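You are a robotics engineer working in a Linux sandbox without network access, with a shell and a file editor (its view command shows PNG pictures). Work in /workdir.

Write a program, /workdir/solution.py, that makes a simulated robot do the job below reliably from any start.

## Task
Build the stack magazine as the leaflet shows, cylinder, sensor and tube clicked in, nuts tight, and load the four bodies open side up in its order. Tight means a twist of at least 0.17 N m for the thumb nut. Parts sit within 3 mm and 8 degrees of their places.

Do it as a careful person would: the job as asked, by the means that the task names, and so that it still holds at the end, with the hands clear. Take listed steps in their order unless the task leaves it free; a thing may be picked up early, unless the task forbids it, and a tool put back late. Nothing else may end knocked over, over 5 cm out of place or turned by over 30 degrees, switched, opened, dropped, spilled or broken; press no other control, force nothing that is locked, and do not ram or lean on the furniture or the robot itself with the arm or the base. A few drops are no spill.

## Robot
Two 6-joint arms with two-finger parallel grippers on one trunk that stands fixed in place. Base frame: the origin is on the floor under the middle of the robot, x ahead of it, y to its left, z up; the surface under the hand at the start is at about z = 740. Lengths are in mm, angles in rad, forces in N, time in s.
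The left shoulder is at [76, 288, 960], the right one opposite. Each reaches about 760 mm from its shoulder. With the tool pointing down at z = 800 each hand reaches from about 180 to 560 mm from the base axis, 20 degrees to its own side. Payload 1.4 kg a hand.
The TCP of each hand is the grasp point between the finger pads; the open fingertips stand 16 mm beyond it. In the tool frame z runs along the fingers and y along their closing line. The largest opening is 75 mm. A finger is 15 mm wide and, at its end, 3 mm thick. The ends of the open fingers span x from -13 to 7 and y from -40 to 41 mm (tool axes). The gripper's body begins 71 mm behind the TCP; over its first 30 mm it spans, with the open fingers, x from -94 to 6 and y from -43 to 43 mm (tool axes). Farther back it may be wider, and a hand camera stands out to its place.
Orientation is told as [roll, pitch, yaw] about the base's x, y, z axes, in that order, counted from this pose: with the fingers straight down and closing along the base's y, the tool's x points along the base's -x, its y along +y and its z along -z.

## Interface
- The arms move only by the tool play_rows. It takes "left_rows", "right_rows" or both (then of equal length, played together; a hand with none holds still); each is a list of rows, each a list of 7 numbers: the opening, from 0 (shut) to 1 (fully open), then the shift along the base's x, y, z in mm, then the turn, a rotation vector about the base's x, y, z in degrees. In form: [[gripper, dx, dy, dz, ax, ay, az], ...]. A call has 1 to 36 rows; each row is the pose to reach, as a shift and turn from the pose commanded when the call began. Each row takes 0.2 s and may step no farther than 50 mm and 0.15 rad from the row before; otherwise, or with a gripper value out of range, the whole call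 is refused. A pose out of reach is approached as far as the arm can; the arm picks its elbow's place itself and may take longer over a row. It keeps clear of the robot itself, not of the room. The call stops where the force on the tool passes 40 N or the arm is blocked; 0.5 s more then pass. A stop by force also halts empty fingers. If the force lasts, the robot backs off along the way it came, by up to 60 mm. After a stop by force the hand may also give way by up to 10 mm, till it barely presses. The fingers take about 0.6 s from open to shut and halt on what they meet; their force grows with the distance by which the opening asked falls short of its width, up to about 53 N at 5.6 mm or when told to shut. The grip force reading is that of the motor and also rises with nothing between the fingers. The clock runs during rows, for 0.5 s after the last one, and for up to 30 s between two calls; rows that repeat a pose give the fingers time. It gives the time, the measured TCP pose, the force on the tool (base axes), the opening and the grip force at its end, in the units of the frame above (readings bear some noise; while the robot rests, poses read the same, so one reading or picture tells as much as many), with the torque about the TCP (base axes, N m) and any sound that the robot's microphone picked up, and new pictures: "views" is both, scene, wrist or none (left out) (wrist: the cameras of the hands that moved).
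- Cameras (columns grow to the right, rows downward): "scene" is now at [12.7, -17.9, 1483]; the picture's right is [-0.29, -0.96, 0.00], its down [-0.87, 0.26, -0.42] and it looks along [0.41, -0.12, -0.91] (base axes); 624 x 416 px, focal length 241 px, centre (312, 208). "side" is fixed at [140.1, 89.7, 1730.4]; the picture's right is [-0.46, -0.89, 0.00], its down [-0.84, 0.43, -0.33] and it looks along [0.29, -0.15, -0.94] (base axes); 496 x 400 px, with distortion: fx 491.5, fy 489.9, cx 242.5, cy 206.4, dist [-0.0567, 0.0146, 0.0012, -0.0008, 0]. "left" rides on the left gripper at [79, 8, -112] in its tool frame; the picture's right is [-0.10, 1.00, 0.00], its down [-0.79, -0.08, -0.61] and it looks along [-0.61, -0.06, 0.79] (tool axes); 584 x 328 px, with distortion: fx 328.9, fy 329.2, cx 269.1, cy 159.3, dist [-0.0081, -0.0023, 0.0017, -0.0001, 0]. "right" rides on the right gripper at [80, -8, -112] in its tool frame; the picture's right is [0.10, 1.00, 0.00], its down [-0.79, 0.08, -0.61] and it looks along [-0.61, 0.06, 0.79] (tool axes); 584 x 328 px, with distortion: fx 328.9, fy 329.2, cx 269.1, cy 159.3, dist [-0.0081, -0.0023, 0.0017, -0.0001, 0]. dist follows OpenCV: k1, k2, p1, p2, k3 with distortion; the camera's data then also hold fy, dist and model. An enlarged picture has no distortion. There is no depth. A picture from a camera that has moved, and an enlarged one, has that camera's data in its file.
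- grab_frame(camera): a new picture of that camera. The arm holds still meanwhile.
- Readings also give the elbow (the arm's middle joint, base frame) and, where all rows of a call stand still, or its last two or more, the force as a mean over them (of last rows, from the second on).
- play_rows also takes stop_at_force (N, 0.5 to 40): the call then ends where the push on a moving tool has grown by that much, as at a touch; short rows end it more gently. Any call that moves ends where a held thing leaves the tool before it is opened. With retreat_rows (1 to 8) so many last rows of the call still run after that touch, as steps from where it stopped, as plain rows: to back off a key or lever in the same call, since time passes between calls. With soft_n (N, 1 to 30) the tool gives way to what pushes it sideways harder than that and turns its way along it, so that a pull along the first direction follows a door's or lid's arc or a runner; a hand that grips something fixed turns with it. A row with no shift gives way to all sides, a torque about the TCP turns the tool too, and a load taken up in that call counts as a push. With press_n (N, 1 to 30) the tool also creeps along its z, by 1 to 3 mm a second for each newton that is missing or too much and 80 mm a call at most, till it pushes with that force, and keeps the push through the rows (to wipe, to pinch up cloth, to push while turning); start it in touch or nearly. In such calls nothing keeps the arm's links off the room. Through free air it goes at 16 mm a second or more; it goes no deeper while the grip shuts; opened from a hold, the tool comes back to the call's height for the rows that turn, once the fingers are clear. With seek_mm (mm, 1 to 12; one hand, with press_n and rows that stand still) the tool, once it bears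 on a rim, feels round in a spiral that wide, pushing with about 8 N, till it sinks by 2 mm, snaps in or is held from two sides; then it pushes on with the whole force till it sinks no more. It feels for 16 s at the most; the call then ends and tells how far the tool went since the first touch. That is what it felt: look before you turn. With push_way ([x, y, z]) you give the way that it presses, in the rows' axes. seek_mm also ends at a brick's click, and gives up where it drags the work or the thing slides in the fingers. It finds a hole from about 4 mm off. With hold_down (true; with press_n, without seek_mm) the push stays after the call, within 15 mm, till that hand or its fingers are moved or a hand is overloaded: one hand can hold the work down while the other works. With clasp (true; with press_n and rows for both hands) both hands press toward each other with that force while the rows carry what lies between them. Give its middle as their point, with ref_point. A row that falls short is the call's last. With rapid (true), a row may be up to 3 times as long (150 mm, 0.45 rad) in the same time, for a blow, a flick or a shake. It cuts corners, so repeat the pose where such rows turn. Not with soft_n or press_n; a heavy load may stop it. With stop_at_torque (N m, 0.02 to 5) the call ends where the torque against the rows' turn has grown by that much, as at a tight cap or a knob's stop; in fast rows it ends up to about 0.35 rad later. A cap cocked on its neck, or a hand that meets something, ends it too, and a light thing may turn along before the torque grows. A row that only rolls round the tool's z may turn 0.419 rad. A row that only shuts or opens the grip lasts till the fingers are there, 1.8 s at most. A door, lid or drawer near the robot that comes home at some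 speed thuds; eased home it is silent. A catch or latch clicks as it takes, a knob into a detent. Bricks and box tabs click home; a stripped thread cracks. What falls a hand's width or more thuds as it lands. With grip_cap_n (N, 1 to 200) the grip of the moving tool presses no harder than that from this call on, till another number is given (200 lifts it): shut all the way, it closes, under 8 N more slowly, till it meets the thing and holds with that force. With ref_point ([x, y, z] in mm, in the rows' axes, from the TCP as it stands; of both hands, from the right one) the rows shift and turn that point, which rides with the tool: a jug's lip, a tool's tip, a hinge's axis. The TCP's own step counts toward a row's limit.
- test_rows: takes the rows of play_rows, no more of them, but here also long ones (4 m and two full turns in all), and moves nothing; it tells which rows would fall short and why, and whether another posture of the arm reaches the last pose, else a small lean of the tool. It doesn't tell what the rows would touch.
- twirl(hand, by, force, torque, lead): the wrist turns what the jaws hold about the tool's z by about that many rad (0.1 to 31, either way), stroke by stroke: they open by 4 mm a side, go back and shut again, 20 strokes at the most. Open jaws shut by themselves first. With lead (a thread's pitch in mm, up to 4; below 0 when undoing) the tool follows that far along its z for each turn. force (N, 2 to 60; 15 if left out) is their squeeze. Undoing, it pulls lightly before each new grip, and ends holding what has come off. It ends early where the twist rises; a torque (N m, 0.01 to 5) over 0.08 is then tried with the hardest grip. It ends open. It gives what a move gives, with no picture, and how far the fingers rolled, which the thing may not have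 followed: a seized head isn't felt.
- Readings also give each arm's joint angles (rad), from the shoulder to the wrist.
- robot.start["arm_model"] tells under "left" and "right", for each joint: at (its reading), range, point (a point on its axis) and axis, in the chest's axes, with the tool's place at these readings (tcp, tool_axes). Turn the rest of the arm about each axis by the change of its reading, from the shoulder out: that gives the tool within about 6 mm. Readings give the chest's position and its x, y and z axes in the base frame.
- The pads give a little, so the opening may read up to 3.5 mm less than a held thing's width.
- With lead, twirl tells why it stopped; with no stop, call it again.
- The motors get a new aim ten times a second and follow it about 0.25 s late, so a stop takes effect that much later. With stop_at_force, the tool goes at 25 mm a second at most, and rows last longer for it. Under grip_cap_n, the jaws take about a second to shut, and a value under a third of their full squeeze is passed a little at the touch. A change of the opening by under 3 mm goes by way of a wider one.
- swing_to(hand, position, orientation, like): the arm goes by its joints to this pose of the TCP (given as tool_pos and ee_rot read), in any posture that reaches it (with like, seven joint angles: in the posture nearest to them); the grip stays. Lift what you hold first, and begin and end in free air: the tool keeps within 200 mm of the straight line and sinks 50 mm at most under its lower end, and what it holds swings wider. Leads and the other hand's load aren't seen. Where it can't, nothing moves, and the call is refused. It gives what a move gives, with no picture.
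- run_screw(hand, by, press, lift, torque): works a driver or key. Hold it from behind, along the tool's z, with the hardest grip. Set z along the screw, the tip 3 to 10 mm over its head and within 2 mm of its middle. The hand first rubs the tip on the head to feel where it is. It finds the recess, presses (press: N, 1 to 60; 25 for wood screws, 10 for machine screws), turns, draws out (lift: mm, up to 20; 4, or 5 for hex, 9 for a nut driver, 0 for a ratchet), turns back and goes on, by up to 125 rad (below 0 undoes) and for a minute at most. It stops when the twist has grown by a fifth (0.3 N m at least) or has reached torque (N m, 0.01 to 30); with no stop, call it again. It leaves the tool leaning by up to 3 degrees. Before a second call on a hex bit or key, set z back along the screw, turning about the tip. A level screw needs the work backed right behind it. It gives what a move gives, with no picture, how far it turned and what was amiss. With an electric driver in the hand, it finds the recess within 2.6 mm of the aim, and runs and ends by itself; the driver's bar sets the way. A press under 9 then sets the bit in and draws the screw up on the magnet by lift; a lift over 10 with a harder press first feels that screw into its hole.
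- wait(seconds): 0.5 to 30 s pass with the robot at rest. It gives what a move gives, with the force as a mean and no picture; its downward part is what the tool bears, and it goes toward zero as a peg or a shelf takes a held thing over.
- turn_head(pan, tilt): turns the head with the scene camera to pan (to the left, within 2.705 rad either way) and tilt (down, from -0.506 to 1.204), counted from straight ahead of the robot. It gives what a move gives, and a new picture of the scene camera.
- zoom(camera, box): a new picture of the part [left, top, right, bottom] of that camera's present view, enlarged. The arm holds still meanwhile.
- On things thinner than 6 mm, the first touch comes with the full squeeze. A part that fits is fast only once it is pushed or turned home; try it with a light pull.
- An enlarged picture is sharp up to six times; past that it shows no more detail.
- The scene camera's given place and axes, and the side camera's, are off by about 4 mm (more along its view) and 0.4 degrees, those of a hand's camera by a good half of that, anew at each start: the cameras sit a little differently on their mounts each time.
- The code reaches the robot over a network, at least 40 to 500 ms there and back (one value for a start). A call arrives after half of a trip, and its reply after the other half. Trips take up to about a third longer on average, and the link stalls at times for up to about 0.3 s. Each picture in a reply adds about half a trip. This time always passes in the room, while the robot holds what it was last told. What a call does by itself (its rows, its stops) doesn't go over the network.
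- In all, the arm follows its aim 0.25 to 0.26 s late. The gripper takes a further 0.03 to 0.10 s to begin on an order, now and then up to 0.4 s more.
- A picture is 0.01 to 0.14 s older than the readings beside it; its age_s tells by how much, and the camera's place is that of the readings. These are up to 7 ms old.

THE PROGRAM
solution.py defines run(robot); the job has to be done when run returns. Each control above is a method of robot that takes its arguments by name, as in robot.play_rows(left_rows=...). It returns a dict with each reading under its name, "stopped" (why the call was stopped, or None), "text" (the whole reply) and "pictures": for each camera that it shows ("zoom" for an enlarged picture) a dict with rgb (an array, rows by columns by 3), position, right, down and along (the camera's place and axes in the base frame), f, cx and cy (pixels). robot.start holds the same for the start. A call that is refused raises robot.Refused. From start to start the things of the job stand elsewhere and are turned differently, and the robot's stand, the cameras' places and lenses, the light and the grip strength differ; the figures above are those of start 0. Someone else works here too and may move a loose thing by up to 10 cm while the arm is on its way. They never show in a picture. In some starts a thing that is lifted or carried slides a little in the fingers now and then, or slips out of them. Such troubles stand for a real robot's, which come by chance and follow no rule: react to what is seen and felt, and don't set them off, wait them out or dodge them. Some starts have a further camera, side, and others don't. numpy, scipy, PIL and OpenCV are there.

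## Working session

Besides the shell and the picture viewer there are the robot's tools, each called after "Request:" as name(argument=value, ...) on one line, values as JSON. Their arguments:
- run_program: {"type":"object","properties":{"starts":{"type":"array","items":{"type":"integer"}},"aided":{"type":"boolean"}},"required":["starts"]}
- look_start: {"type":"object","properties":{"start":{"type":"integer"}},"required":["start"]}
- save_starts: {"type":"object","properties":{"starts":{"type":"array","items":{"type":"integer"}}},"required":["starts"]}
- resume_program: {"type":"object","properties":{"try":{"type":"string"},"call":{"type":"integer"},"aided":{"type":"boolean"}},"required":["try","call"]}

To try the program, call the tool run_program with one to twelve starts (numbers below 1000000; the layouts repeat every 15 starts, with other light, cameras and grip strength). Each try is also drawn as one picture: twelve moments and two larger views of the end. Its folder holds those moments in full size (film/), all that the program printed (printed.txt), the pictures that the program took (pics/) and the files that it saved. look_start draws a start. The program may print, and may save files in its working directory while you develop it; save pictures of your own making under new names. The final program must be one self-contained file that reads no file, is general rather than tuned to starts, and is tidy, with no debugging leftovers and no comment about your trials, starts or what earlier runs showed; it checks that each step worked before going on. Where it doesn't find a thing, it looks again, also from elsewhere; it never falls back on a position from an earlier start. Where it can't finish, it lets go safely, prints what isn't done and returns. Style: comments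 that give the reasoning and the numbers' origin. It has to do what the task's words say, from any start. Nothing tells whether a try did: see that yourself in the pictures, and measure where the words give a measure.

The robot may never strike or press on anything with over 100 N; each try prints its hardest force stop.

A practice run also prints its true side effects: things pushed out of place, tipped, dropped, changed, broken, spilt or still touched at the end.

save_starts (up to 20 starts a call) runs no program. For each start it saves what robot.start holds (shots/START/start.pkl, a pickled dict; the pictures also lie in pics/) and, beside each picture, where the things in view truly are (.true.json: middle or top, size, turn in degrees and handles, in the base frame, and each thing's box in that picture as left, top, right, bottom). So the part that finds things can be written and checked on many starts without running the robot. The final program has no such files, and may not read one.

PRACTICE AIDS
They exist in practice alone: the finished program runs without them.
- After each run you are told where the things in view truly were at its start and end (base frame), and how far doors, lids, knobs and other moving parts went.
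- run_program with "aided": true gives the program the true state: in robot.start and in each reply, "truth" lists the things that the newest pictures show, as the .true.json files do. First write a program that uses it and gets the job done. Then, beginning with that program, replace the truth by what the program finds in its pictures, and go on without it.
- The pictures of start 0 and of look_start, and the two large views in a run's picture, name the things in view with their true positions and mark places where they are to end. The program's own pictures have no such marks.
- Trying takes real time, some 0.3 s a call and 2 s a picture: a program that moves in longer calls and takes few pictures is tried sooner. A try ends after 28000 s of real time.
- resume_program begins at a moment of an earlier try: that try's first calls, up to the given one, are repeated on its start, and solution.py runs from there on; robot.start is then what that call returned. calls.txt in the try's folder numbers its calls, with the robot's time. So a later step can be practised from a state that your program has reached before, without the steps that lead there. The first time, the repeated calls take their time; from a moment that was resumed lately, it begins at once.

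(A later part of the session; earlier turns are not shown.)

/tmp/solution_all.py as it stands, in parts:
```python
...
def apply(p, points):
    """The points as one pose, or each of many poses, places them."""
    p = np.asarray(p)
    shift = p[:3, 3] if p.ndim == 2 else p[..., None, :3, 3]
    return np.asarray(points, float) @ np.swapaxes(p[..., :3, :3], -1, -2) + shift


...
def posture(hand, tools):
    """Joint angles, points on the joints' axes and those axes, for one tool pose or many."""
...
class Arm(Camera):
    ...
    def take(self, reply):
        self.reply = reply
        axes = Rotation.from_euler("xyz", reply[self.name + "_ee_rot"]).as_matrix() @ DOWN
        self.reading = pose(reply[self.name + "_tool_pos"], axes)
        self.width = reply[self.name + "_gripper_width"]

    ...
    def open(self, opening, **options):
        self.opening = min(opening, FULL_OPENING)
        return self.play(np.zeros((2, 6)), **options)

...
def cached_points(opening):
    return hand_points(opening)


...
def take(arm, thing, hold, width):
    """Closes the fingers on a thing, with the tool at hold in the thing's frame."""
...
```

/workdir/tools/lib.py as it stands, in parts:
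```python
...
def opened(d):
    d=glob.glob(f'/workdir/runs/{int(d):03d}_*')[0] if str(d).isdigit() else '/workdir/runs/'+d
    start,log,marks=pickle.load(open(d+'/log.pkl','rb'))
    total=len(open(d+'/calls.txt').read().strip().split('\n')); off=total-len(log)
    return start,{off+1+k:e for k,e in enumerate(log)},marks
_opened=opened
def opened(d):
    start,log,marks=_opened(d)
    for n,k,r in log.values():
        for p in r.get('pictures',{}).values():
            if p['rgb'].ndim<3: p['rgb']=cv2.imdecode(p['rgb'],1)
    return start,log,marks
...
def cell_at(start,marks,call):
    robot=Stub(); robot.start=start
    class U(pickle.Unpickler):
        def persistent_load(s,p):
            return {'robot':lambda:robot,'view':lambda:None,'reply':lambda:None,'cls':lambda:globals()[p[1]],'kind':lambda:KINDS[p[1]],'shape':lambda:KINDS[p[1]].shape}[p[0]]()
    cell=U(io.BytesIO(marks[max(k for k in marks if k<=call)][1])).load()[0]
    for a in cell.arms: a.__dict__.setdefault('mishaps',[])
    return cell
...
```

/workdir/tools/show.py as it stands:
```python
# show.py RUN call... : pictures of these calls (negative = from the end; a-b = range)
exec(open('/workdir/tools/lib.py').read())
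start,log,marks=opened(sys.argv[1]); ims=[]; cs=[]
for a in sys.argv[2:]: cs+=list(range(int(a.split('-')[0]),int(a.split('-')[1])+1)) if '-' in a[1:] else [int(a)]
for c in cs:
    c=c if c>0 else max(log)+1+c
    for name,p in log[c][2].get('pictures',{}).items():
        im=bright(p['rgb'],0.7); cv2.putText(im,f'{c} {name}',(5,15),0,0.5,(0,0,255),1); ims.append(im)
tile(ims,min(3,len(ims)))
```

```bash
cd /workdir; cat > /tmp/q.py <<'E'
exec(open('/workdir/tools/lib.py').read())
for run,cs in (('051_start12',range(24,30)),('051_start8',range(79,85))):
    start,log,marks=_opened(run)
    for c in cs:
        n,k,r=log[c]
        if n!='play_rows': print(c,n); continue
        rows=k.get('right_rows'); print(c,len(rows),np.round(rows[-1],1),r['right_tool_pos'],r['right_wrist_force'],r['stopped'],[kk for kk in r if 'reach' in kk or 'short' in kk], r['right_joint angles'])
        if any('reach' in kk or 'short' in kk for kk in r): print('    ',[r[kk] for kk in r if 'reach' in kk or 'short' in kk])
E
OMP_NUM_THREADS=1 python3 /tmp/q.py; cat src/50_arm.py | sed -n 1,126p
```

```text
24 28 [   0.  -179.2 -168.7   40.3   75.3   53.3  -70.5] [396.6, -347.4, 819.0] [1.7, -0.5, -2.0] None [] [-0.524, 0.66, 0.0, 1.881, 0.778, 0.958, 1.065]
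25 5 [  0.   -7.2 -11.2 -21.3   7.4   4.5  -8.7] [390.3, -357.1, 802.9] [0.4, -1.5, 4.5] None [] [-0.6, 0.759, 0.0, 1.89, 0.771, 0.855, 1.14]
26 zoom
27 7 [  0.   -0.2  -1.1 -24.5  -1.    0.3   0.3] [395.1, -350.9, 798.1] [-1.4, 0.1, 16.3] None [] [-0.6, 0.819, 0.0, 1.876, 0.761, 0.768, 1.138]
28 6 [ 0.  -0.   0.  29.9  0.   0.   0. ] [390.3, -359.3, 803.3] [-0.2, -1.5, -1.3] None [] [-0.597, 0.747, 0.0, 1.883, 0.782, 0.883, 1.14]
29 6 [ 0.  -0.   0.  29.9  0.   0.   0. ] [390.6, -359.8, 831.2] [1.1, -0.8, -0.8] None [] [-0.595, 0.672, 0.0, 1.871, 0.866, 0.888, 1.141]
79 28 [   0.   161.4  116.9   43.9   30.1 -101.6  -90. ] [452.3, -261.4, 817.4] [2.7, 1.1, -1.5] None [] [0.323, 0.401, 0.0, 2.215, 0.014, 2.327, 0.972]
80 3 [  0.    4.8   1.6 -28.    0.1  -0.1  -0.1] [460.4, -261.4, 792.6] [-1.2, -0.9, 5.0] None [] [0.321, 0.499, 0.0, 2.211, -0.098, 2.339, 0.969]
81 zoom
82 7 [  0.   -2.7   1.1 -23.4  -0.2   0.5   0.2] [471.3, -268.0, 787.4] [-3.5, 1.4, 18.5] None [] [0.332, 0.564, 0.0, 2.217, -0.23, 2.436, 0.946]
83 6 [ 0.   0.3  0.1 29.8 -0.   0.  -0. ] [455.9, -260.5, 794.8] [2.0, 1.1, -2.3] None [] [0.326, 0.485, 0.0, 2.213, -0.068, 2.339, 0.969]
84 6 [ 0.   0.3  0.1 29.8 -0.   0.  -0. ] [455.7, -259.5, 824.7] [0.2, 0.5, -1.9] None [] [0.328, 0.394, 0.0, 2.187, 0.052, 2.335, 0.972]


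# ---------------------------------------------------------------------------
# The arm's kinematics. The lengths come from robot.start["arm_model"].
# ---------------------------------------------------------------------------

HANDS = ("left", "right")
SHOULDERS = {"left": np.array([60.0, 300.0, 960.0]), "right": np.array([60.0, -300.0, 960.0])}
# Here the hands hide next to none of the table from the head, and keep off the wall on the left.
PARKS = {"left": pose((265, 320, 980), DOWN), "right": pose((225, -420, 980), rot(-35 * DEG * EZ) @ DOWN)}
UPPER_ARM, FOREARM, WRIST_LINK, SHOULDER_OUT = 264.0, 252.25, 74.0, 20.0
FOREARM_BEND = 0.2402  # the forearm's line against its joint's zero
WRIST_IN_TOOL = np.array([-44.0, 0.0, -166.3])  # where the last two axes cross
# Swing, shoulder, elbow, pitch, sway, roll. The elbow's lower end is where the arm is stretched.
JOINT_LOW = np.array([-2.5, -1.536, FOREARM_BEND, -1.536, -1.536, -2.059])
JOINT_HIGH = np.array([2.5, 2.059, 3.054, 1.536, 1.536, 2.059])


def posture(hand, tools):
    """Joint angles, points on the joints' axes and those axes, for one tool pose or many."""
    tools = np.asarray(tools)
    x, z = tools[..., :3, 0], tools[..., :3, 2]
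    wrist = tools[..., :3, 3] + tools[..., :3, :3] @ WRIST_IN_TOOL
    foot = np.broadcast_to(SHOULDERS[hand], wrist.shape)
    out = unit((wrist - foot) * [1, 1, 0])
    across = np.cross(EZ, out)
    sway = np.arcsin(np.clip((z * across).sum(-1), -1, 1))
    link = unit(z - across * np.sin(sway)[..., None])
    sway_axis = np.cross(across, link)
    roll = np.arctan2((np.cross(sway_axis, x) * z).sum(-1), (sway_axis * x).sum(-1))
    shoulder, pitch_point = foot + SHOULDER_OUT * out, wrist - WRIST_LINK * link
    far, high = ((pitch_point - shoulder) * out).sum(-1), (pitch_point - shoulder)[..., 2]
    cos = (far ** 2 + high ** 2 - UPPER_ARM ** 2 - FOREARM ** 2) / (2 * UPPER_ARM * FOREARM)
    bend = np.arccos(np.clip(cos, -1, 1))
    lift = np.arctan2(far, high) - np.arctan2(FOREARM * np.sin(bend), UPPER_ARM + FOREARM * np.cos(bend))
    elbow = shoulder + UPPER_ARM * (np.sin(lift)[..., None] * out + np.cos(lift)[..., None] * EZ)
    pitch = wrap(np.arctan2((link * out).sum(-1), link[..., 2]) - lift - bend - FOREARM_BEND)
    angles = np.stack([np.arctan2(out[..., 1], out[..., 0]), lift,
                       bend + FOREARM_BEND - np.maximum(cos - 1, 0), pitch, sway, roll], -1)
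    points = np.stack([foot, shoulder, elbow, pitch_point, wrist, wrist], -2)
    axes = np.stack([np.broadcast_to(EZ, out.shape), across, across, across, sway_axis, z], -2)
    return angles, points, axes


def tool_at(hand, angles):
    """The tool's pose at these joint angles, for one set of them or many."""
    swing, lift, elbow, pitch, sway, roll = np.moveaxis(angles, -1, 0)[..., None]
    out = np.cos(swing) * EX + np.sin(swing) * EY
    upper, fore, link = (np.sin(angle) * out + np.cos(angle) * EZ
                         for angle in (lift, lift + elbow - FOREARM_BEND, lift + elbow + pitch))
    across = np.cross(EZ, out)
    z, sway_axis = np.cos(sway) * link + np.sin(sway) * across, np.cross(across, link)
    x = np.cos(roll) * sway_axis + np.sin(roll) * np.cross(z, sway_axis)
    wrist = SHOULDERS[hand] + SHOULDER_OUT * out + UPPER_ARM * upper + FOREARM * fore + WRIST_LINK * link
    tools = np.tile(np.eye(4), (*wrist.shape[:-1], 1, 1))
    tools[..., :3, :3] = np.stack([x, np.cross(z, x), z], -1)
    tools[..., :3, 3] = wrist - tools[..., :3, :3] @ WRIST_IN_TOOL
    return tools


def detours():
    """Turns of the joints that lift the hand, draw it in or swing it away from the wall but keep its
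    lean, to be added at the two ends of a sweep; the least come first."""
    turns = [np.array([swing, -lift, elbow, lift - elbow, 0, 0]) for swing in (0, -0.1, -0.25)
             for lift in (0.05, 0.1, 0.2, 0.3, 0.45, 0.6, 0.8) for elbow in (0, -0.1, 0.15, -0.3, 0.35, -0.6, 0.6)]
    pairs = [(first * turn, second * turn) for turn in turns for first, second in ((1, 0), (0, 1), (1, 1))]
    return [np.zeros((2, 6))] + sorted(pairs, key=lambda pair: np.abs(pair)[:, :3].sum())


def bend(tool, points, axes, turns):
    """The tool's pose after the joints have turned by so much."""
    for point, axis, turn in zip(points[::-1], axes[::-1], turns[::-1]):
        turning = rot(turn * axis)
        tool = pose(point - turning @ point, turning) @ tool
    return tool


# ---------------------------------------------------------------------------
# The hand, in the tool's frame.
# ---------------------------------------------------------------------------

FULL_OPENING = 75.0
# A finger's cross sections, fitted to its outline in the hand's pictures: z, the x of its far
# edge, and its thickness. The edge on the camera's side is straight.
FINGER_SECTIONS = ((15.4, -4.7, 2.7), (6.7, -13.5, 4.35), (-10.8, -25.5, 7.35),
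                   (-47.5, -54.8, 22.7), (-52.0, -75.0, 28.0))
FINGER_EDGE = 5.9


def hand_shape(opening):
    s = Shape(1.5)
    s.box((-104, 3), (-70, 70), (-85, -59), "finger")
    s.points, s.tangents = s.points[:0], s.tangents[:0]  # the palm only hides things
    for way in (-1, 1):
        pad = way * opening / 2
        rings = [np.array([(FINGER_EDGE, pad, z), (x, pad, z), (x, pad + way * thick, z),
                           (FINGER_EDGE, pad + way * thick, z)]) for z, x, thick in FINGER_SECTIONS]
        for lower, upper in zip(rings, rings[1:]):
            s.loft(lower, upper, "finger")
    return s


def hand_points(opening):
    """Points that hem in the hand: on the fingertips, on the fingers' roots, and on the rest."""
    def fingers(heights, spacing):
        points = []
        for z in heights:
            far = np.interp(-z, (-16, -7, 11, 44, 58), (-7, -15, -28, -60, -104))
            thick = np.interp(-z, (-16, -7, 11, 52), (3, 4.4, 7.4, 28))
            points += itertools.product(np.linspace(far, 7, int((7 - far) / spacing) + 2),
                                        np.outer((-1, 1), (opening / 2, opening / 2 + thick)).flat, [z])
        return np.array(points)

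    palm = list(itertools.product(np.linspace(-104, 8, 7), np.linspace(-68, 68, 8), [-58]))
    camera = list(itertools.product((70, 86, 102), (-24, 0, 24), (-102, -130)))
    wrist = [(-44, 0, z) + radius * spokes(EZ, 20) for z, radius in ((-145, 60), (-160, 85), (-230, 85))]
    return fingers(range(16, -12, -3), 4), fingers(range(-17, -53, -7), 8), np.vstack([palm, camera, *wrist])


def trunk_room(hand, tools):
    """How far the hand's corners are from where the robot would refuse to go: from the plate that
    it stands on, the arm's own foot and the head's mast. The sizes were felt out with test_rows."""
    corners = [(0, -40, 10), (0, 40, 10), *itertools.product((-95, 0), (-45, 45), [-70]), (95, 0, -115), WRIST_IN_TOOL]
    x, y, z = np.moveaxis(apply(tools, corners), -1, 0)
    foot = np.hypot(x - SHOULDERS[hand][0], y - SHOULDERS[hand][1])
    return np.minimum(np.maximum(x - 190, z - 910), np.minimum(foot - 75, np.hypot(x, y) - 100)).min(-1)
```

```bash
cd /workdir; cat > /tmp/q.py <<'E'
exec(open('/workdir/tools/lib.py').read())
for run,c in (('051_start12',27),('051_start8',82),('051_start8',119),('051_start8',72)):
    start,log,marks=opened(run)
    print(sorted(marks))
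    try: cell=cell_at(start,marks,c)
    except Exception as e: cell=cell_at(start,marks,min(marks))
    arm=cell.arms[1]; arm.take(log[c][2]); T=arm.tool
    P=np.vstack(cached_points(50)); Q=apply(T,P)
    print(c,T.round(2),log[c][2]['right_wrist_force']); o=np.argsort(Q[:,2])
    for g in cached_points(50):
        q=apply(T,g); k=q[:,2].argmin(); print('  low',g[k].round(),q[k].round())
    print(posture('right',T)[1].round())
E
OMP_NUM_THREADS=1 python3 /tmp/q.py; python3 tools/show.py 051_start12 24-26; sed -n 1,130p src/60_world.py
```

```text
[27, 28]
27 [[   0.22    0.95    0.22  389.03]
 [   0.66   -0.31    0.68 -354.19]
 [   0.72   -0.01   -0.7   791.49]
 [   0.      0.      0.      1.  ]] [-1.4, 0.1, 16.3]
  low [-7. 28. 16.] [ 418. -357.  775.]
  low [-85.  53. -52.] [ 409. -462.  766.]
  low [-104.   68.  -58.] [ 418. -484.  757.]
[[  60. -300.  960.]
 [  76. -311.  960.]
 [ 232. -420. 1144.]
 [ 361. -509.  947.]
 [ 343. -497.  876.]
 [ 343. -497.  876.]]
[40, 55, 65, 74, 82, 83, 103, 111]
82 [[  -0.38    0.72    0.58  471.21]
 [   0.4     0.69   -0.6  -268.98]
 [  -0.83    0.01   -0.55  782.71]
 [   0.      0.      0.      1.  ]] [-3.5, 1.4, 18.5]
  low [  7. -28.  16.] [ 458. -295.  768.]
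  low [  7. -35. -17.] [ 433. -280.  786.]
  low [ 102.  -24. -102.] [ 356. -183.  754.]
[[  60. -300.  960.]
 [  79. -294.  960.]
 [ 217. -247. 1180.]
 [ 354. -200.  973.]
 [ 391. -187.  911.]
 [ 391. -187.  911.]]
[40, 55, 65, 74, 82, 83, 103, 111]
119 [[  -0.34   -0.84    0.42  437.68]
 [  -0.54    0.54    0.64 -216.1 ]
 [  -0.77   -0.     -0.64  767.16]
 [   0.      0.      0.      1.  ]] [0.2, -0.1, 2.0]
  low [ 7. 28. 16.] [ 418. -194.  751.]
  low [  7.  35. -17.] [ 398. -212.  772.]
  low [ 102.   24. -102.] [ 340. -324.  754.]
[[  60. -300.  960.]
 [  80. -300.  960.]
 [ 215. -300. 1187.]
 [ 342. -300.  969.]
 [ 383. -300.  907.]
 [ 383. -300.  907.]]
[40, 55, 65, 74, 82, 83, 103, 111]
72 [[  -0.52   -0.38    0.76  535.17]
 [  -0.22    0.93    0.31 -364.17]
 [  -0.82   -0.01   -0.57  785.99]
 [   0.      0.      0.      1.  ]] [-2.3, 0.4, 2.8]
  low [ 7. 28. 16.] [ 533. -335.  771.]
  low [  7.  35. -17.] [ 505. -338.  790.]
  low [ 102.   24. -102.] [ 395. -396.  760.]
[[  60. -300.  960.]
 [  79. -305.  960.]
 [ 234. -350. 1169.]
 [ 377. -390.  965.]
 [ 431. -406.  917.]
 [ 431. -406.  917.]]


# ---------------------------------------------------------------------------
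# What is known of the room.
# ---------------------------------------------------------------------------

TABLE_Z = 740.0


class Trouble(Exception):
    """A step didn't work. The job looks at the table anew and tries it again."""


class Belief:
    """A Kalman filter over the things' places and the errors of the arms and the head."""

    def __init__(self):
        self.mean, self.cov = np.zeros(0), np.zeros((0, 0))

    def add(self, deviations):
        """Makes room for further unknowns and gives their numbers."""
        block = len(self.mean) + np.arange(len(deviations))
        self.mean, self.cov = np.pad(self.mean, (0, len(block))), np.pad(self.cov, (0, len(block)))
        self.fade(block, 0, deviations)
        return block

    def fade(self, block, kept, deviations):
        """Keeps that share of what is known of some unknowns, and adds fresh doubt."""
        self.mean[block] *= kept
        self.cov[block] *= kept
        self.cov[:, block] *= kept
        self.cov[block, block] += np.square(deviations)

    def observe(self, slopes, miss, deviations):
        """Takes in a measurement that lies so far from what was believed."""
        gain = self.cov @ slopes.T @ np.linalg.inv(slopes @ self.cov @ slopes.T + np.diag(np.square(deviations)))
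        self.mean += gain @ miss
        self.cov -= gain @ slopes @ self.cov

    def absorb(self, slopes, expected, found, miss):
        """Takes in a fit whose covariance shrank from expected to found. miss() tells how far
        the fit lies from the belief; repeating the step makes up for the large turns."""
        gain = self.cov @ slopes.T @ np.linalg.inv(expected)
        left = miss() - slopes @ gain @ miss()
        for k in range(3):
            self.mean += gain @ (miss() - left * (k > 0))
        self.cov -= gain @ (expected - found) @ gain.T


class Thing:
    """A thing that lies on the table in the attitude rest, or sits at seat in the frame of host."""

    def __init__(self, belief, name):
        self.belief, self.name, self.kind, self.shape = belief, name, KINDS[name], KINDS[name].shape
        self.block = belief.add(np.zeros(3))  # x, y, yaw
        self.host = self.seat = None
        self.rest, self.lost = pose(), True
        self.suspect = False  # it has given trouble, so it may have tumbled

    def lay(self, place, shift, turn):
        """Notes a new place on the table, good to that shift and turn."""
        self.host = self.seat = None
        self.lost = False
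        self.rest = pose((0, 0, place[2, 3]), place[:3, :3])
        self.belief.fade(self.block, 0, (shift, shift, turn))
        self.belief.mean[self.block[:2]] = place[:2, 3]

    def doubt(self, shift, turn):
        self.belief.fade((self.host or self).block, 1, (shift, shift, turn))

    @property
    def place(self):
        if self.host:
            return self.host.place @ self.seat
        x, y, yaw = self.belief.mean[self.block]
        return flat_pose(x, y, 0, yaw) @ self.rest

    @property
    def corners(self):
        return apply(self.place, self.shape.corners)

    def slopes(self):
        """How the thing moves in the room with each of the belief's unknowns."""
        if self.host:
            return self.host.slopes()
        out = np.zeros((6, len(self.belief.mean)))
        out[:, self.block] = adjoint(pose((*self.belief.mean[self.block[:2]], 0)))[:, [0, 1, 5]]
        return out


class Relief:
    """A map, in mm squares, of how high things stand. What is free in it can be reached from above."""

    ORIGIN, SIZE = np.array([150, -600]), (800, 1150)
    # Room to spare (beside, beneath) for the fingertips, the fingers' roots and the rest of the hand.
    MARGINS = ((2, 1.5), (6, 4), (14, 8))

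    def __init__(self, items, least=0):
        self.top = np.full(self.SIZE, TABLE_Z, np.float32)
        hulls = [apply(place, solid.corners) for shape, place in items for solid in shape.solids]
        for corners in sorted(hulls, key=lambda corners: corners[:, 2].max()):
            cells = np.rint(outline_of(corners) - self.ORIGIN).astype(np.int32)
            cv2.fillConvexPoly(self.top, cells[:, ::-1].copy(), float(corners[:, 2].max()))
        np.maximum(self.top, TABLE_Z + least, out=self.top)

    def layers(self):
        discs = (cv2.getStructuringElement(cv2.MORPH_ELLIPSE, (2 * side + 1,) * 2) for side, _ in self.MARGINS)
        return [cv2.dilate(self.top, disc) + beneath for disc, (_, beneath) in zip(discs, self.MARGINS)]

    def distances(self):
        return cv2.distanceTransform(np.uint8(self.top <= TABLE_Z), cv2.DIST_L2, 5)

    def look_up(self, layer, points):
        cells = np.clip(np.rint(points[..., :2] - self.ORIGIN).astype(int), 0, np.subtract(self.SIZE, 1))
        return layer[cells[..., 0], cells[..., 1]]

    def distance(self, points):
        """How far each point lies beside the nearest thing."""
        return self.look_up(self.distances, points)

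    def clearance(self, tools, groups):
        """How far the tool could sink from each pose; groups has its points for each margin."""
        room = []
        for layer, points in zip(self.layers, groups):
            if len(points):
                points = apply(tools, points)
                room.append((points[..., 2] - self.look_up(layer, points)).min(-1))
        return np.min(room, 0)
```

View /tmp/a.png

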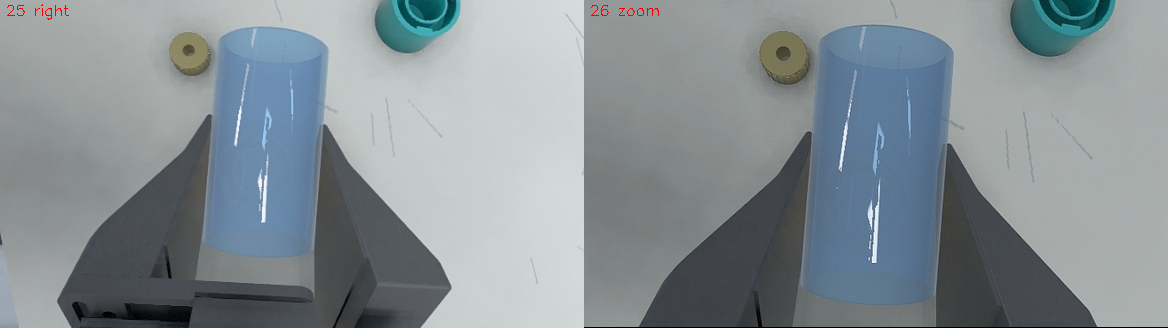

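```bash
cd /workdir; cat > /tmp/q.py <<'E'
exec(open('/workdir/tools/lib.py').read())
for run,cs in (('051_start12',(25,27,28)),('051_start8',(80,82,83,71,72,118,119))):
    start,log,marks=_opened(run)
    print([(t['name'][:6],t['centre']) for t in start['truth']])
    for c in cs:
        cell=cell_at(start,marks,max(c,min(marks)))
        arm=cell.arms[1]
        if 'right_ee_rot' not in log[c][2]: continue
        arm.take(log[c][2]); T=arm.tool
        print(c,T[:3,3].round(),T[:3,2].round(2),log[c][2]['right_wrist_force'],log[c][2]['right_moment'],[ (t['name'],t['centre'],t['foot_top_z']) for t in log[c][2].get('truth') or [] if t['name'].startswith(('tube','stack','teal'))])
        print('     ',[apply(T,g)[:,2].min().round() for g in cached_points(50)])
E
OMP_NUM_THREADS=1 python3 /tmp/q.py
```

```text
[('magazi', [483.0, 30.0, 771.0]), ('pusher', [423.0, 243.0, 751.0]), ('tube b', [338.0, 41.0, 747.0]), ('wide-b', [431.0, -196.0, 752.0]), ('wide-b', [383.0, -368.0, 752.0]), ('wide-b', [497.0, -297.0, 752.0]), ('wide-b', [347.0, -207.0, 752.0]), ('feed c', [597.0, -8.0, 756.0]), ('light ', [297.0, -66.0, 761.0]), ('thumb ', [270.0, 43.0, 746.0]), ('thumb ', [363.0, -293.0, 746.0]), ('stack ', [580.0, -178.0, 782.0])]
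25 [ 385. -361.  797.] [ 0.19  0.62 -0.76] [0.4, -1.5, 4.5] [-0.17, 0.06, 0.03] [('tube bridge', [338.0, 41.0, 747.0], [740.0, 754.0]), ('stack tube', [389.0, -357.0, 791.0], [755.0, 826.0])]
      [np.float64(780.0), np.float64(781.0), np.float64(773.0)]
27 [ 389. -354.  791.] [ 0.22  0.68 -0.7 ] [-1.4, 0.1, 16.3] [-0.45, 0.07, 0.0] [('tube bridge', [338.0, 41.0, 747.0], [740.0, 754.0]), ('stack tube', [394.0, -349.0, 789.0], [755.0, 823.0])]
      [np.float64(775.0), np.float64(766.0), np.float64(757.0)]
28 [ 385. -364.  797.] [ 0.18  0.6  -0.78] [-0.2, -1.5, -1.3] [0.02, -0.04, 0.01] [('tube bridge', [338.0, 41.0, 747.0], [740.0, 754.0]), ('stack tube', [389.0, -358.0, 790.0], [753.0, 828.0])]
      [np.float64(781.0), np.float64(784.0), np.float64(777.0)]
[('magazi', [531.0, -1.0, 771.0]), ('pusher', [555.0, 301.0, 751.0]), ('tube b', [378.0, 60.0, 747.0]), ('wide-b', [546.0, -245.0, 752.0]), ('wide-b', [353.0, -229.0, 752.0]), ('wide-b', [587.0, -354.0, 752.0]), ('wide-b', [440.0, -381.0, 752.0]), ('feed c', [407.0, 188.0, 756.0]), ('light ', [296.0, 232.0, 761.0]), ('thumb ', [275.0, 9.0, 746.0]), ('thumb ', [360.0, -409.0, 746.0]), ('stack ', [455.0, -224.0, 782.0])]
80 [ 461. -262.  788.] [ 0.55 -0.54 -0.64] [-1.2, -0.9, 5.0] [-0.02, 0.09, 0.02] [('tube bridge', [378.0, 60.0, 747.0], [740.0, 754.0]), ('stack tube', [540.0, -360.0, 782.0], [740.0, 824.0])]
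      [np.float64(772.0), np.float64(793.0), np.float64(774.0)]
82 [ 471. -269.  783.] [ 0.58 -0.6  -0.55] [-3.5, 1.4, 18.5] [-0.27, 0.25, -0.04] [('tube bridge', [378.0, 60.0, 747.0], [740.0, 754.0]), ('stack tube', [540.0, -360.0, 782.0], [740.0, 824.0])]
      [np.float64(768.0), np.float64(786.0), np.float64(754.0)]
83 [ 455. -262.  791.] [ 0.54 -0.54 -0.64] [2.0, 1.1, -2.3] [-0.08, -0.03, -0.03] [('tube bridge', [378.0, 60.0, 747.0], [740.0, 754.0]), ('stack tube', [540.0, -360.0, 782.0], [740.0, 824.0])]
      [np.float64(775.0), np.float64(796.0), np.float64(778.0)]
72 [ 535. -364.  786.] [ 0.76  0.31 -0.57] [-2.3, 0.4, 2.8] [-0.04, 0.14, -0.01] [('tube bridge', [378.0, 60.0, 747.0], [740.0, 754.0]), ('stack tube', [540.0, -360.0, 782.0], [740.0, 824.0])]
      [np.float64(771.0), np.float64(790.0), np.float64(760.0)]
119 [ 438. -216.  767.] [ 0.42  0.64 -0.64] [0.2, -0.1, 2.0] [-0.03, 0.04, 0.0] [('tube bridge', [378.0, 60.0, 747.0], [740.0, 754.0]), ('stack tube', [540.0, -360.0, 782.0], [740.0, 824.0])]
      [np.float64(751.0), np.float64(772.0), np.float64(754.0)]
```

```bash
cd /workdir; for s in 7 9 11 13; do echo == $s; grep -E "TIP|no tip|turn|put|inspect|SURVEY|TROUBLE|search (left|right)" runs/051_start$s/trace.txt | grep -v "SURVEY? base" | sed 's/  */ /g' | cut -c1-170 | head -40; done
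```

```text
== 7
[19 77s] -- TIP nut:r lean 30/50 w22 cost 3.6 from [ 344. -148.] to [ 484. -386.] -69
[20 96s] !!!!! TROUBLE the nut isn't where it was expected < tip relocate new take sight
[22 101s] -- TIP sensor:l lean 35/50 w16 cost 4.4 from [314. 195.] to [510. 361.] 74
[34 148s] put [510.9 362.1 751.7] yaw 74.6 tilt 90.0 TRUE [508.0, 342.0] z[740.0, 764.0] yaw -128.0 tilt 90
[34 148s] !!!!! TROUBLE tumbled on purpose < <module> run run work bring_base
[48 187s] search left sensor 0.65 [504.3 346.8 740. ] yaw 80.0 tilt 0.0
[48 187s] search left sensor 0.73 [505.2 329.2 748.3] yaw 172.0 tilt 90.0
[48 187s] search left sensor 0.58 [504.3 329.9 747.7] yaw -12.0 tilt 90.0
[48 187s] search left sensor 0.80 [500.2 328.9 751.7] yaw 72.0 tilt 90.0
[48 187s] search left sensor 0.77 [509.8 362.1 751.7] yaw 76.0 tilt 90.0
[48 187s] inspect sensor [501.7 329.4 751.7] yaw 74.2 tilt 90.0 TRUE [508.0, 342.0] z[740.0, 764.0] yaw -128.0 tilt 90
[50 203s] search right nut 0.91 [ 563.1 -361.7 740. ] yaw -12.0 tilt 0.0
[50 203s] search right nut 0.85 [ 564.9 -362. 751. ] yaw 180.0 tilt 90.0
[50 203s] inspect nut [ 563.3 -361.9 740. ] yaw -12.4 tilt 0.0 TRUE [566.0, -360.0] z[740.0, 752.0] yaw 115.0 tilt 0
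[51 209s] search right nut 0.78 [ 347. -148.1 740. ] yaw 0.0 tilt 0.0
[51 209s] search right nut 0.69 [ 342.1 -150.9 751. ] yaw 48.0 tilt 90.0
[51 209s] inspect nut LOST [ 342.1 -150.9 751. ] yaw 48.0 tilt 90.0 TRUE [347.0, -146.0] z[740.0, 752.0] yaw -7.0 tilt 0
[51 209s] SURVEY? nut LOST [ 342.1 -150.9 751. ] yaw 48.0 tilt 90.0 TRUE [347.0, -146.0] z[740.0, 752.0] yaw -7.0 tilt 0
[51 209s] -- turn sensor:l lean 20/20 w16 cost 1.2 from [502. 329.] to [492. 210.] 74 tilt 90 -> 90 TRUE [508.0, 342.0] z[740.0, 764.0] yaw -128.0 tilt 90
[61 247s] put [490.2 209.6 751.7] yaw 73.6 tilt 90.0 TRUE [496.0, 222.0] z[740.0, 764.0] yaw -131.0 tilt 90
[61 247s] -- turn sensor:l lean 40/40 w16 cost 3.9 from [490. 210.] to [549. 265.] 74 tilt 90 -> 10 TRUE [496.0, 222.0] z[740.0, 764.0] yaw -131.0 tilt 90
[70 276s] put [550.1 268. 740. ] yaw 73.3 tilt 0.0 TRUE [552.0, 265.0] z[740.0, 782.0] yaw -106.0 tilt 180
== 9
[19 70s] -- no tip yellow body
[19 70s] -- no tip yellow body
[19 70s] -- TIP cylinder:l lean 45/45 w22 cost 3.8 from [628. 266.] to [421. 288.] -109
[30 107s] put [422.1 288.5 787.1] yaw -108.9 tilt 90.0 TRUE [415.0, 273.0] z[740.0, 835.0] yaw 71.0 tilt 90
[30 107s] !!!!! TROUBLE tumbled on purpose < <module> run run work bring_base
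[44 145s] search left cylinder 0.57 [428.2 257.3 750.8] yaw 172.0 tilt 90.0
[44 145s] search left cylinder 0.56 [440. 293.1 750.8] yaw 152.0 tilt 90.0
[46 152s] search left cylinder 0.55 [334.3 -61.7 740. ] yaw 84.0 tilt 0.0
[46 152s] search left cylinder 0.55 [334.3 -61.7 740. ] yaw 84.0 tilt 0.0
[46 152s] search left cylinder 0.56 [345. -80.8 750.8] yaw -88.0 tilt 90.0
[49 167s] search right cylinder 0.59 [335. 107.1 740. ] yaw -96.0 tilt 0.0
[49 167s] search right cylinder 0.59 [335. 107.1 740. ] yaw -96.0 tilt 0.0
[49 167s] search right cylinder 0.62 [344.9 103.8 750.8] yaw -92.0 tilt 90.0
[49 167s] search right cylinder 0.61 [343.9 78.4 750.8] yaw 88.0 tilt 90.0
[50 175s] search right cylinder 0.57 [476.7 406.9 740. ] yaw -112.0 tilt 0.0
[50 175s] search right cylinder 0.56 [498.8 409.3 750.8] yaw -124.0 tilt 90.0
[50 175s] search right cylinder 0.59 [477.4 433.5 750.8] yaw -116.0 tilt 90.0
[50 175s] inspect cylinder LOST [343.2 77.5 750.8] yaw 87.7 tilt 90.0 TRUE [415.0, 273.0] z[740.0, 835.0] yaw 71.0 tilt 90
[51 184s] search right yellow body 0.81 [ 677.6 -160.7 740. ] yaw 4.0 tilt 0.0
[51 184s] search right yellow body 0.82 [ 661.2 -168.5 759.7] yaw 24.0 tilt 90.0
[51 184s] search right yellow body 0.82 [ 676.8 -160.2 764.9] yaw 0.0 tilt 180.0
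[51 184s] inspect yellow body [ 678.7 -159.6 740. ] yaw 4.2 tilt 0.0 TRUE [677.0, -159.0] z[740.0, 765.0] yaw 76.0 tilt 0
[51 184s] SURVEY? cylinder LOST [343.5 77.6 750.8] yaw 87.7 tilt 90.0 TRUE [415.0, 273.0] z[740.0, 835.0] yaw 71.0 tilt 90
== 11
[19 69s] -- TIP sensor:l lean 45/35 w16 cost 3.4 from [561. 285.] to [412. 113.] 44
[30 104s] put [414.5 114.2 751.7] yaw 42.0 tilt 90.0 TRUE [399.0, 94.0] z[740.0, 764.0] yaw -156.0 tilt 90
[30 104s] -- TIP pusher:l lean 50/40 w33 cost 4.3 from [433. 273.] to [394. 398.] 176
[42 140s] put [393.6 399.4 759.8] yaw 175.7 tilt 90.0 TRUE [393.0, 386.0] z[740.0, 780.0] yaw 176.0 tilt 90
[42 140s] -- no tip pusher
[42 140s] !!!!! TROUBLE tumbled on purpose < <module> run run work bring_base
[56 177s] search left pusher 0.64 [408.5 386.4 740. ] yaw -176.0 tilt 0.0
[56 177s] search left pusher 0.84 [391.9 383.2 759.8] yaw 164.0 tilt 90.0
[56 177s] search left pusher 0.83 [396. 400.4 759.8] yaw 176.0 tilt 90.0
[56 177s] search left pusher 0.81 [396.8 380.8 766.7] yaw -104.0 tilt 90.0
[56 177s] search left pusher 0.69 [407.6 390. 761.6] yaw 0.0 tilt 180.0
[56 177s] inspect pusher [393.8 399.8 759.8] yaw 175.0 tilt 90.0 TRUE [393.0, 386.0] z[740.0, 780.0] yaw 176.0 tilt 90
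[57 186s] search left sensor 0.66 [401.4 105.1 740. ] yaw 36.0 tilt 0.0
[57 186s] search left sensor 0.77 [388.3 87.8 748.3] yaw 132.0 tilt 90.0
[57 186s] search left sensor 0.62 [388.5 87.6 747.7] yaw -48.0 tilt 90.0
[57 186s] search left sensor 0.78 [388.1 88.2 751.7] yaw 48.0 tilt 90.0
[57 186s] search left sensor 0.77 [412.2 112.7 751.7] yaw 44.0 tilt 90.0
[57 186s] inspect sensor [387.7 88.9 751.7] yaw 43.9 tilt 90.0 TRUE [399.0, 94.0] z[740.0, 764.0] yaw -156.0 tilt 90
[57 186s] -- turn pusher:l lean 45/40 w33 cost 3.9 from [394. 400.] to [487. 361.] -25 tilt 90 -> 5 TRUE [393.0, 386.0] z[740.0, 780.0] yaw 176.0 tilt 90
[67 224s] put [487.6 361.9 740. ] yaw -25.7 tilt 0.0 TRUE [487.0, 360.0] z[740.0, 762.0] yaw -26.0 tilt 0
[67 224s] -- turn sensor:l lean 20/50 w16 cost 3.6 from [388. 89.] to [342. 101.] -96 tilt 90 -> 20 TRUE [399.0, 94.0] z[740.0, 764.0] yaw -156.0 tilt 90
[78 258s] put [338.7 91. 740. ] yaw -95.8 tilt 0.0 TRUE [335.0, 75.0] z[740.0, 764.0] yaw 60.0 tilt 90
== 13
[19 68s] -- TIP purple body:r lean 50/40 w40 cost 3.9 from [ 566. -210.] to [ 486. -347.] -128
[30 101s] put [ 484.5 -347.3 759.7] yaw -108.0 tilt 90.0 TRUE [485.0, -358.0] z[735.0, 785.0] yaw 162.0 tilt 90
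[30 101s] -- TIP purple body:r lean 40/50 w40 cost 5.3 from [ 485. -347.] to [ 557. -420.] -175
[41 137s] put [ 560.2 -421.7 764.9] yaw -144.5 tilt 180.0 TRUE [562.0, -419.0] z[740.0, 765.0] yaw 11.0 tilt 180
[41 137s] -- TIP bridge:l lean 40/50 w56 cost 4.0 from [358. 55.] to [379. -6.] 151
[52 169s] put [379. -6.2 809.4] yaw 151.8 tilt 90.0 TRUE [385.0, 0.0] z[740.0, 880.0] yaw 152.0 tilt 90
[52 169s] -- TIP bridge:r lean 50/35 w56 cost 3.2 from [379. -6.] to [ 407. -359.] -8
[64 212s] put [ 411.8 -349.3 753.9] yaw 151.6 tilt 180.0 TRUE [420.0, -349.0] z[740.0, 754.0] yaw -15.0 tilt 180
[64 212s] !!!!! TROUBLE tumbled on purpose < <module> run run work bring_base
[78 247s] search right bridge 0.78 [ 412.5 -349.8 740. ] yaw 164.0 tilt 0.0
[78 247s] search right bridge 0.75 [ 412.7 -350.2 753.9] yaw 0.0 tilt 180.0
[78 247s] inspect bridge [ 412.8 -349.5 753.9] yaw -26.6 tilt 180.0 TRUE [420.0, -349.0] z[740.0, 754.0] yaw -15.0 tilt 180
[79 251s] search right purple body 0.86 [ 641.1 -253.6 740. ] yaw 4.0 tilt 0.0
[79 251s] search right purple body 0.83 [ 622.3 -255.6 759.7] yaw 8.0 tilt 90.0
[79 251s] search right purple body 0.84 [ 642.2 -253.5 764.9] yaw 0.0 tilt 180.0
[79 251s] inspect purple body [ 644.4 -253.7 740. ] yaw 6.9 tilt 0.0 TRUE [650.0, -253.0] z[740.0, 765.0] yaw 105.0 tilt 0
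[80 255s] search right purple body 0.59 [ 557. -420.1 740. ] yaw -12.0 tilt 0.0
[80 255s] search right purple body 0.85 [ 549.5 -401.9 759.7] yaw -68.0 tilt 90.0
[80 255s] search right purple body 0.83 [ 557.3 -420.5 764.9] yaw 0.0 tilt 180.0
[80 255s] inspect purple body [ 557.4 -420. 764.9] yaw 0.0 tilt 180.0 TRUE [562.0, -419.0] z[740.0, 765.0] yaw 11.0 tilt 180
[80 255s] -- turn bridge:r lean 30/55 w56 cost 4.8 from [ 414. -350.] to [ 550. -152.] -75 tilt 180 -> 95 TRUE [420.0, -349.0] z[740.0, 754.0] yaw -15.0 tilt 180
[89 282s] !!!!! TROUBLE the bridge isn't where it was expected < stand_up relocate new put sight
[103 319s] search right bridge 0.79 [ 620.4 -130.3 740. ] yaw 104.0 tilt 0.0
[103 319s] search right bridge 0.75 [ 619.2 -130.7 753.9] yaw 0.0 tilt 180.0
[103 319s] inspect bridge [ 620.8 -130.2 753.9] yaw 0.0 tilt 180.0 TRUE [627.0, -130.0] z[740.0, 754.0] yaw 102.0 tilt 180
[104 323s] search right purple body 0.59 [ 557.8 -419.2 740. ] yaw 12.0 tilt 0.0
[104 323s] search right purple body 0.85 [ 549.9 -401.5 759.7] yaw -64.0 tilt 90.0
[104 323s] search right purple body 0.83 [ 557.9 -418.9 764.9] yaw 0.0 tilt 180.0
[104 323s] inspect purple body [ 558.2 -418.7 764.9] yaw -90.0 tilt 180.0 TRUE [562.0, -419.0] z[740.0, 765.0] yaw 11.0 tilt 180
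[104 323s] -- turn bridge:r lean 25/55 w56 cost 4.5 from [ 621. -130.] to [ 482. -187.] 2 tilt 180 -> 100 TRUE [627.0, -130.0] z[740.0, 754.0] yaw 102.0 tilt 180
[113 353s] put [ 490.7 -182.4 809.4] yaw 6.9 tilt 90.0 TRUE [507.0, -106.0] z[740.0, 772.0] yaw -176.0 tilt 19
[113 353s] -- turn bridge:l lean 55/35 w56 cost 4.5 from [ 491. -182.] to [407. 0.] -73 tilt 90 -> 0 TRUE [507.0, -106.0] z[740.0, 772.0] yaw -176.0 tilt 19
[115 364s] !!!!! TROUBLE the bridge isn't where it was expected < stand_up relocate new take sight
[129 405s] search left bridge 0.61 [518.2 -99.6 740. ] yaw 28.0 tilt 0.0
[129 405s] search left bridge 0.61 [518.2 -99.6 740. ] yaw 28.0 tilt 0.0
[129 405s] search left bridge 0.60 [ 518.8 -100.2 753.9] yaw 0.0 tilt 180.0
[132 421s] search right bridge 0.74 [ 490.8 -113.1 740. ] yaw 4.0 tilt 0.0
[132 421s] search right bridge 0.74 [ 490.8 -113.1 740. ] yaw 4.0 tilt 0.0
[132 421s] search right bridge 0.67 [ 491.8 -114.7 753.9] yaw 0.0 tilt 180.0
[133 425s] search right bridge 0.73 [ 493.1 -115.5 740. ] yaw 12.0 tilt 0.0
```

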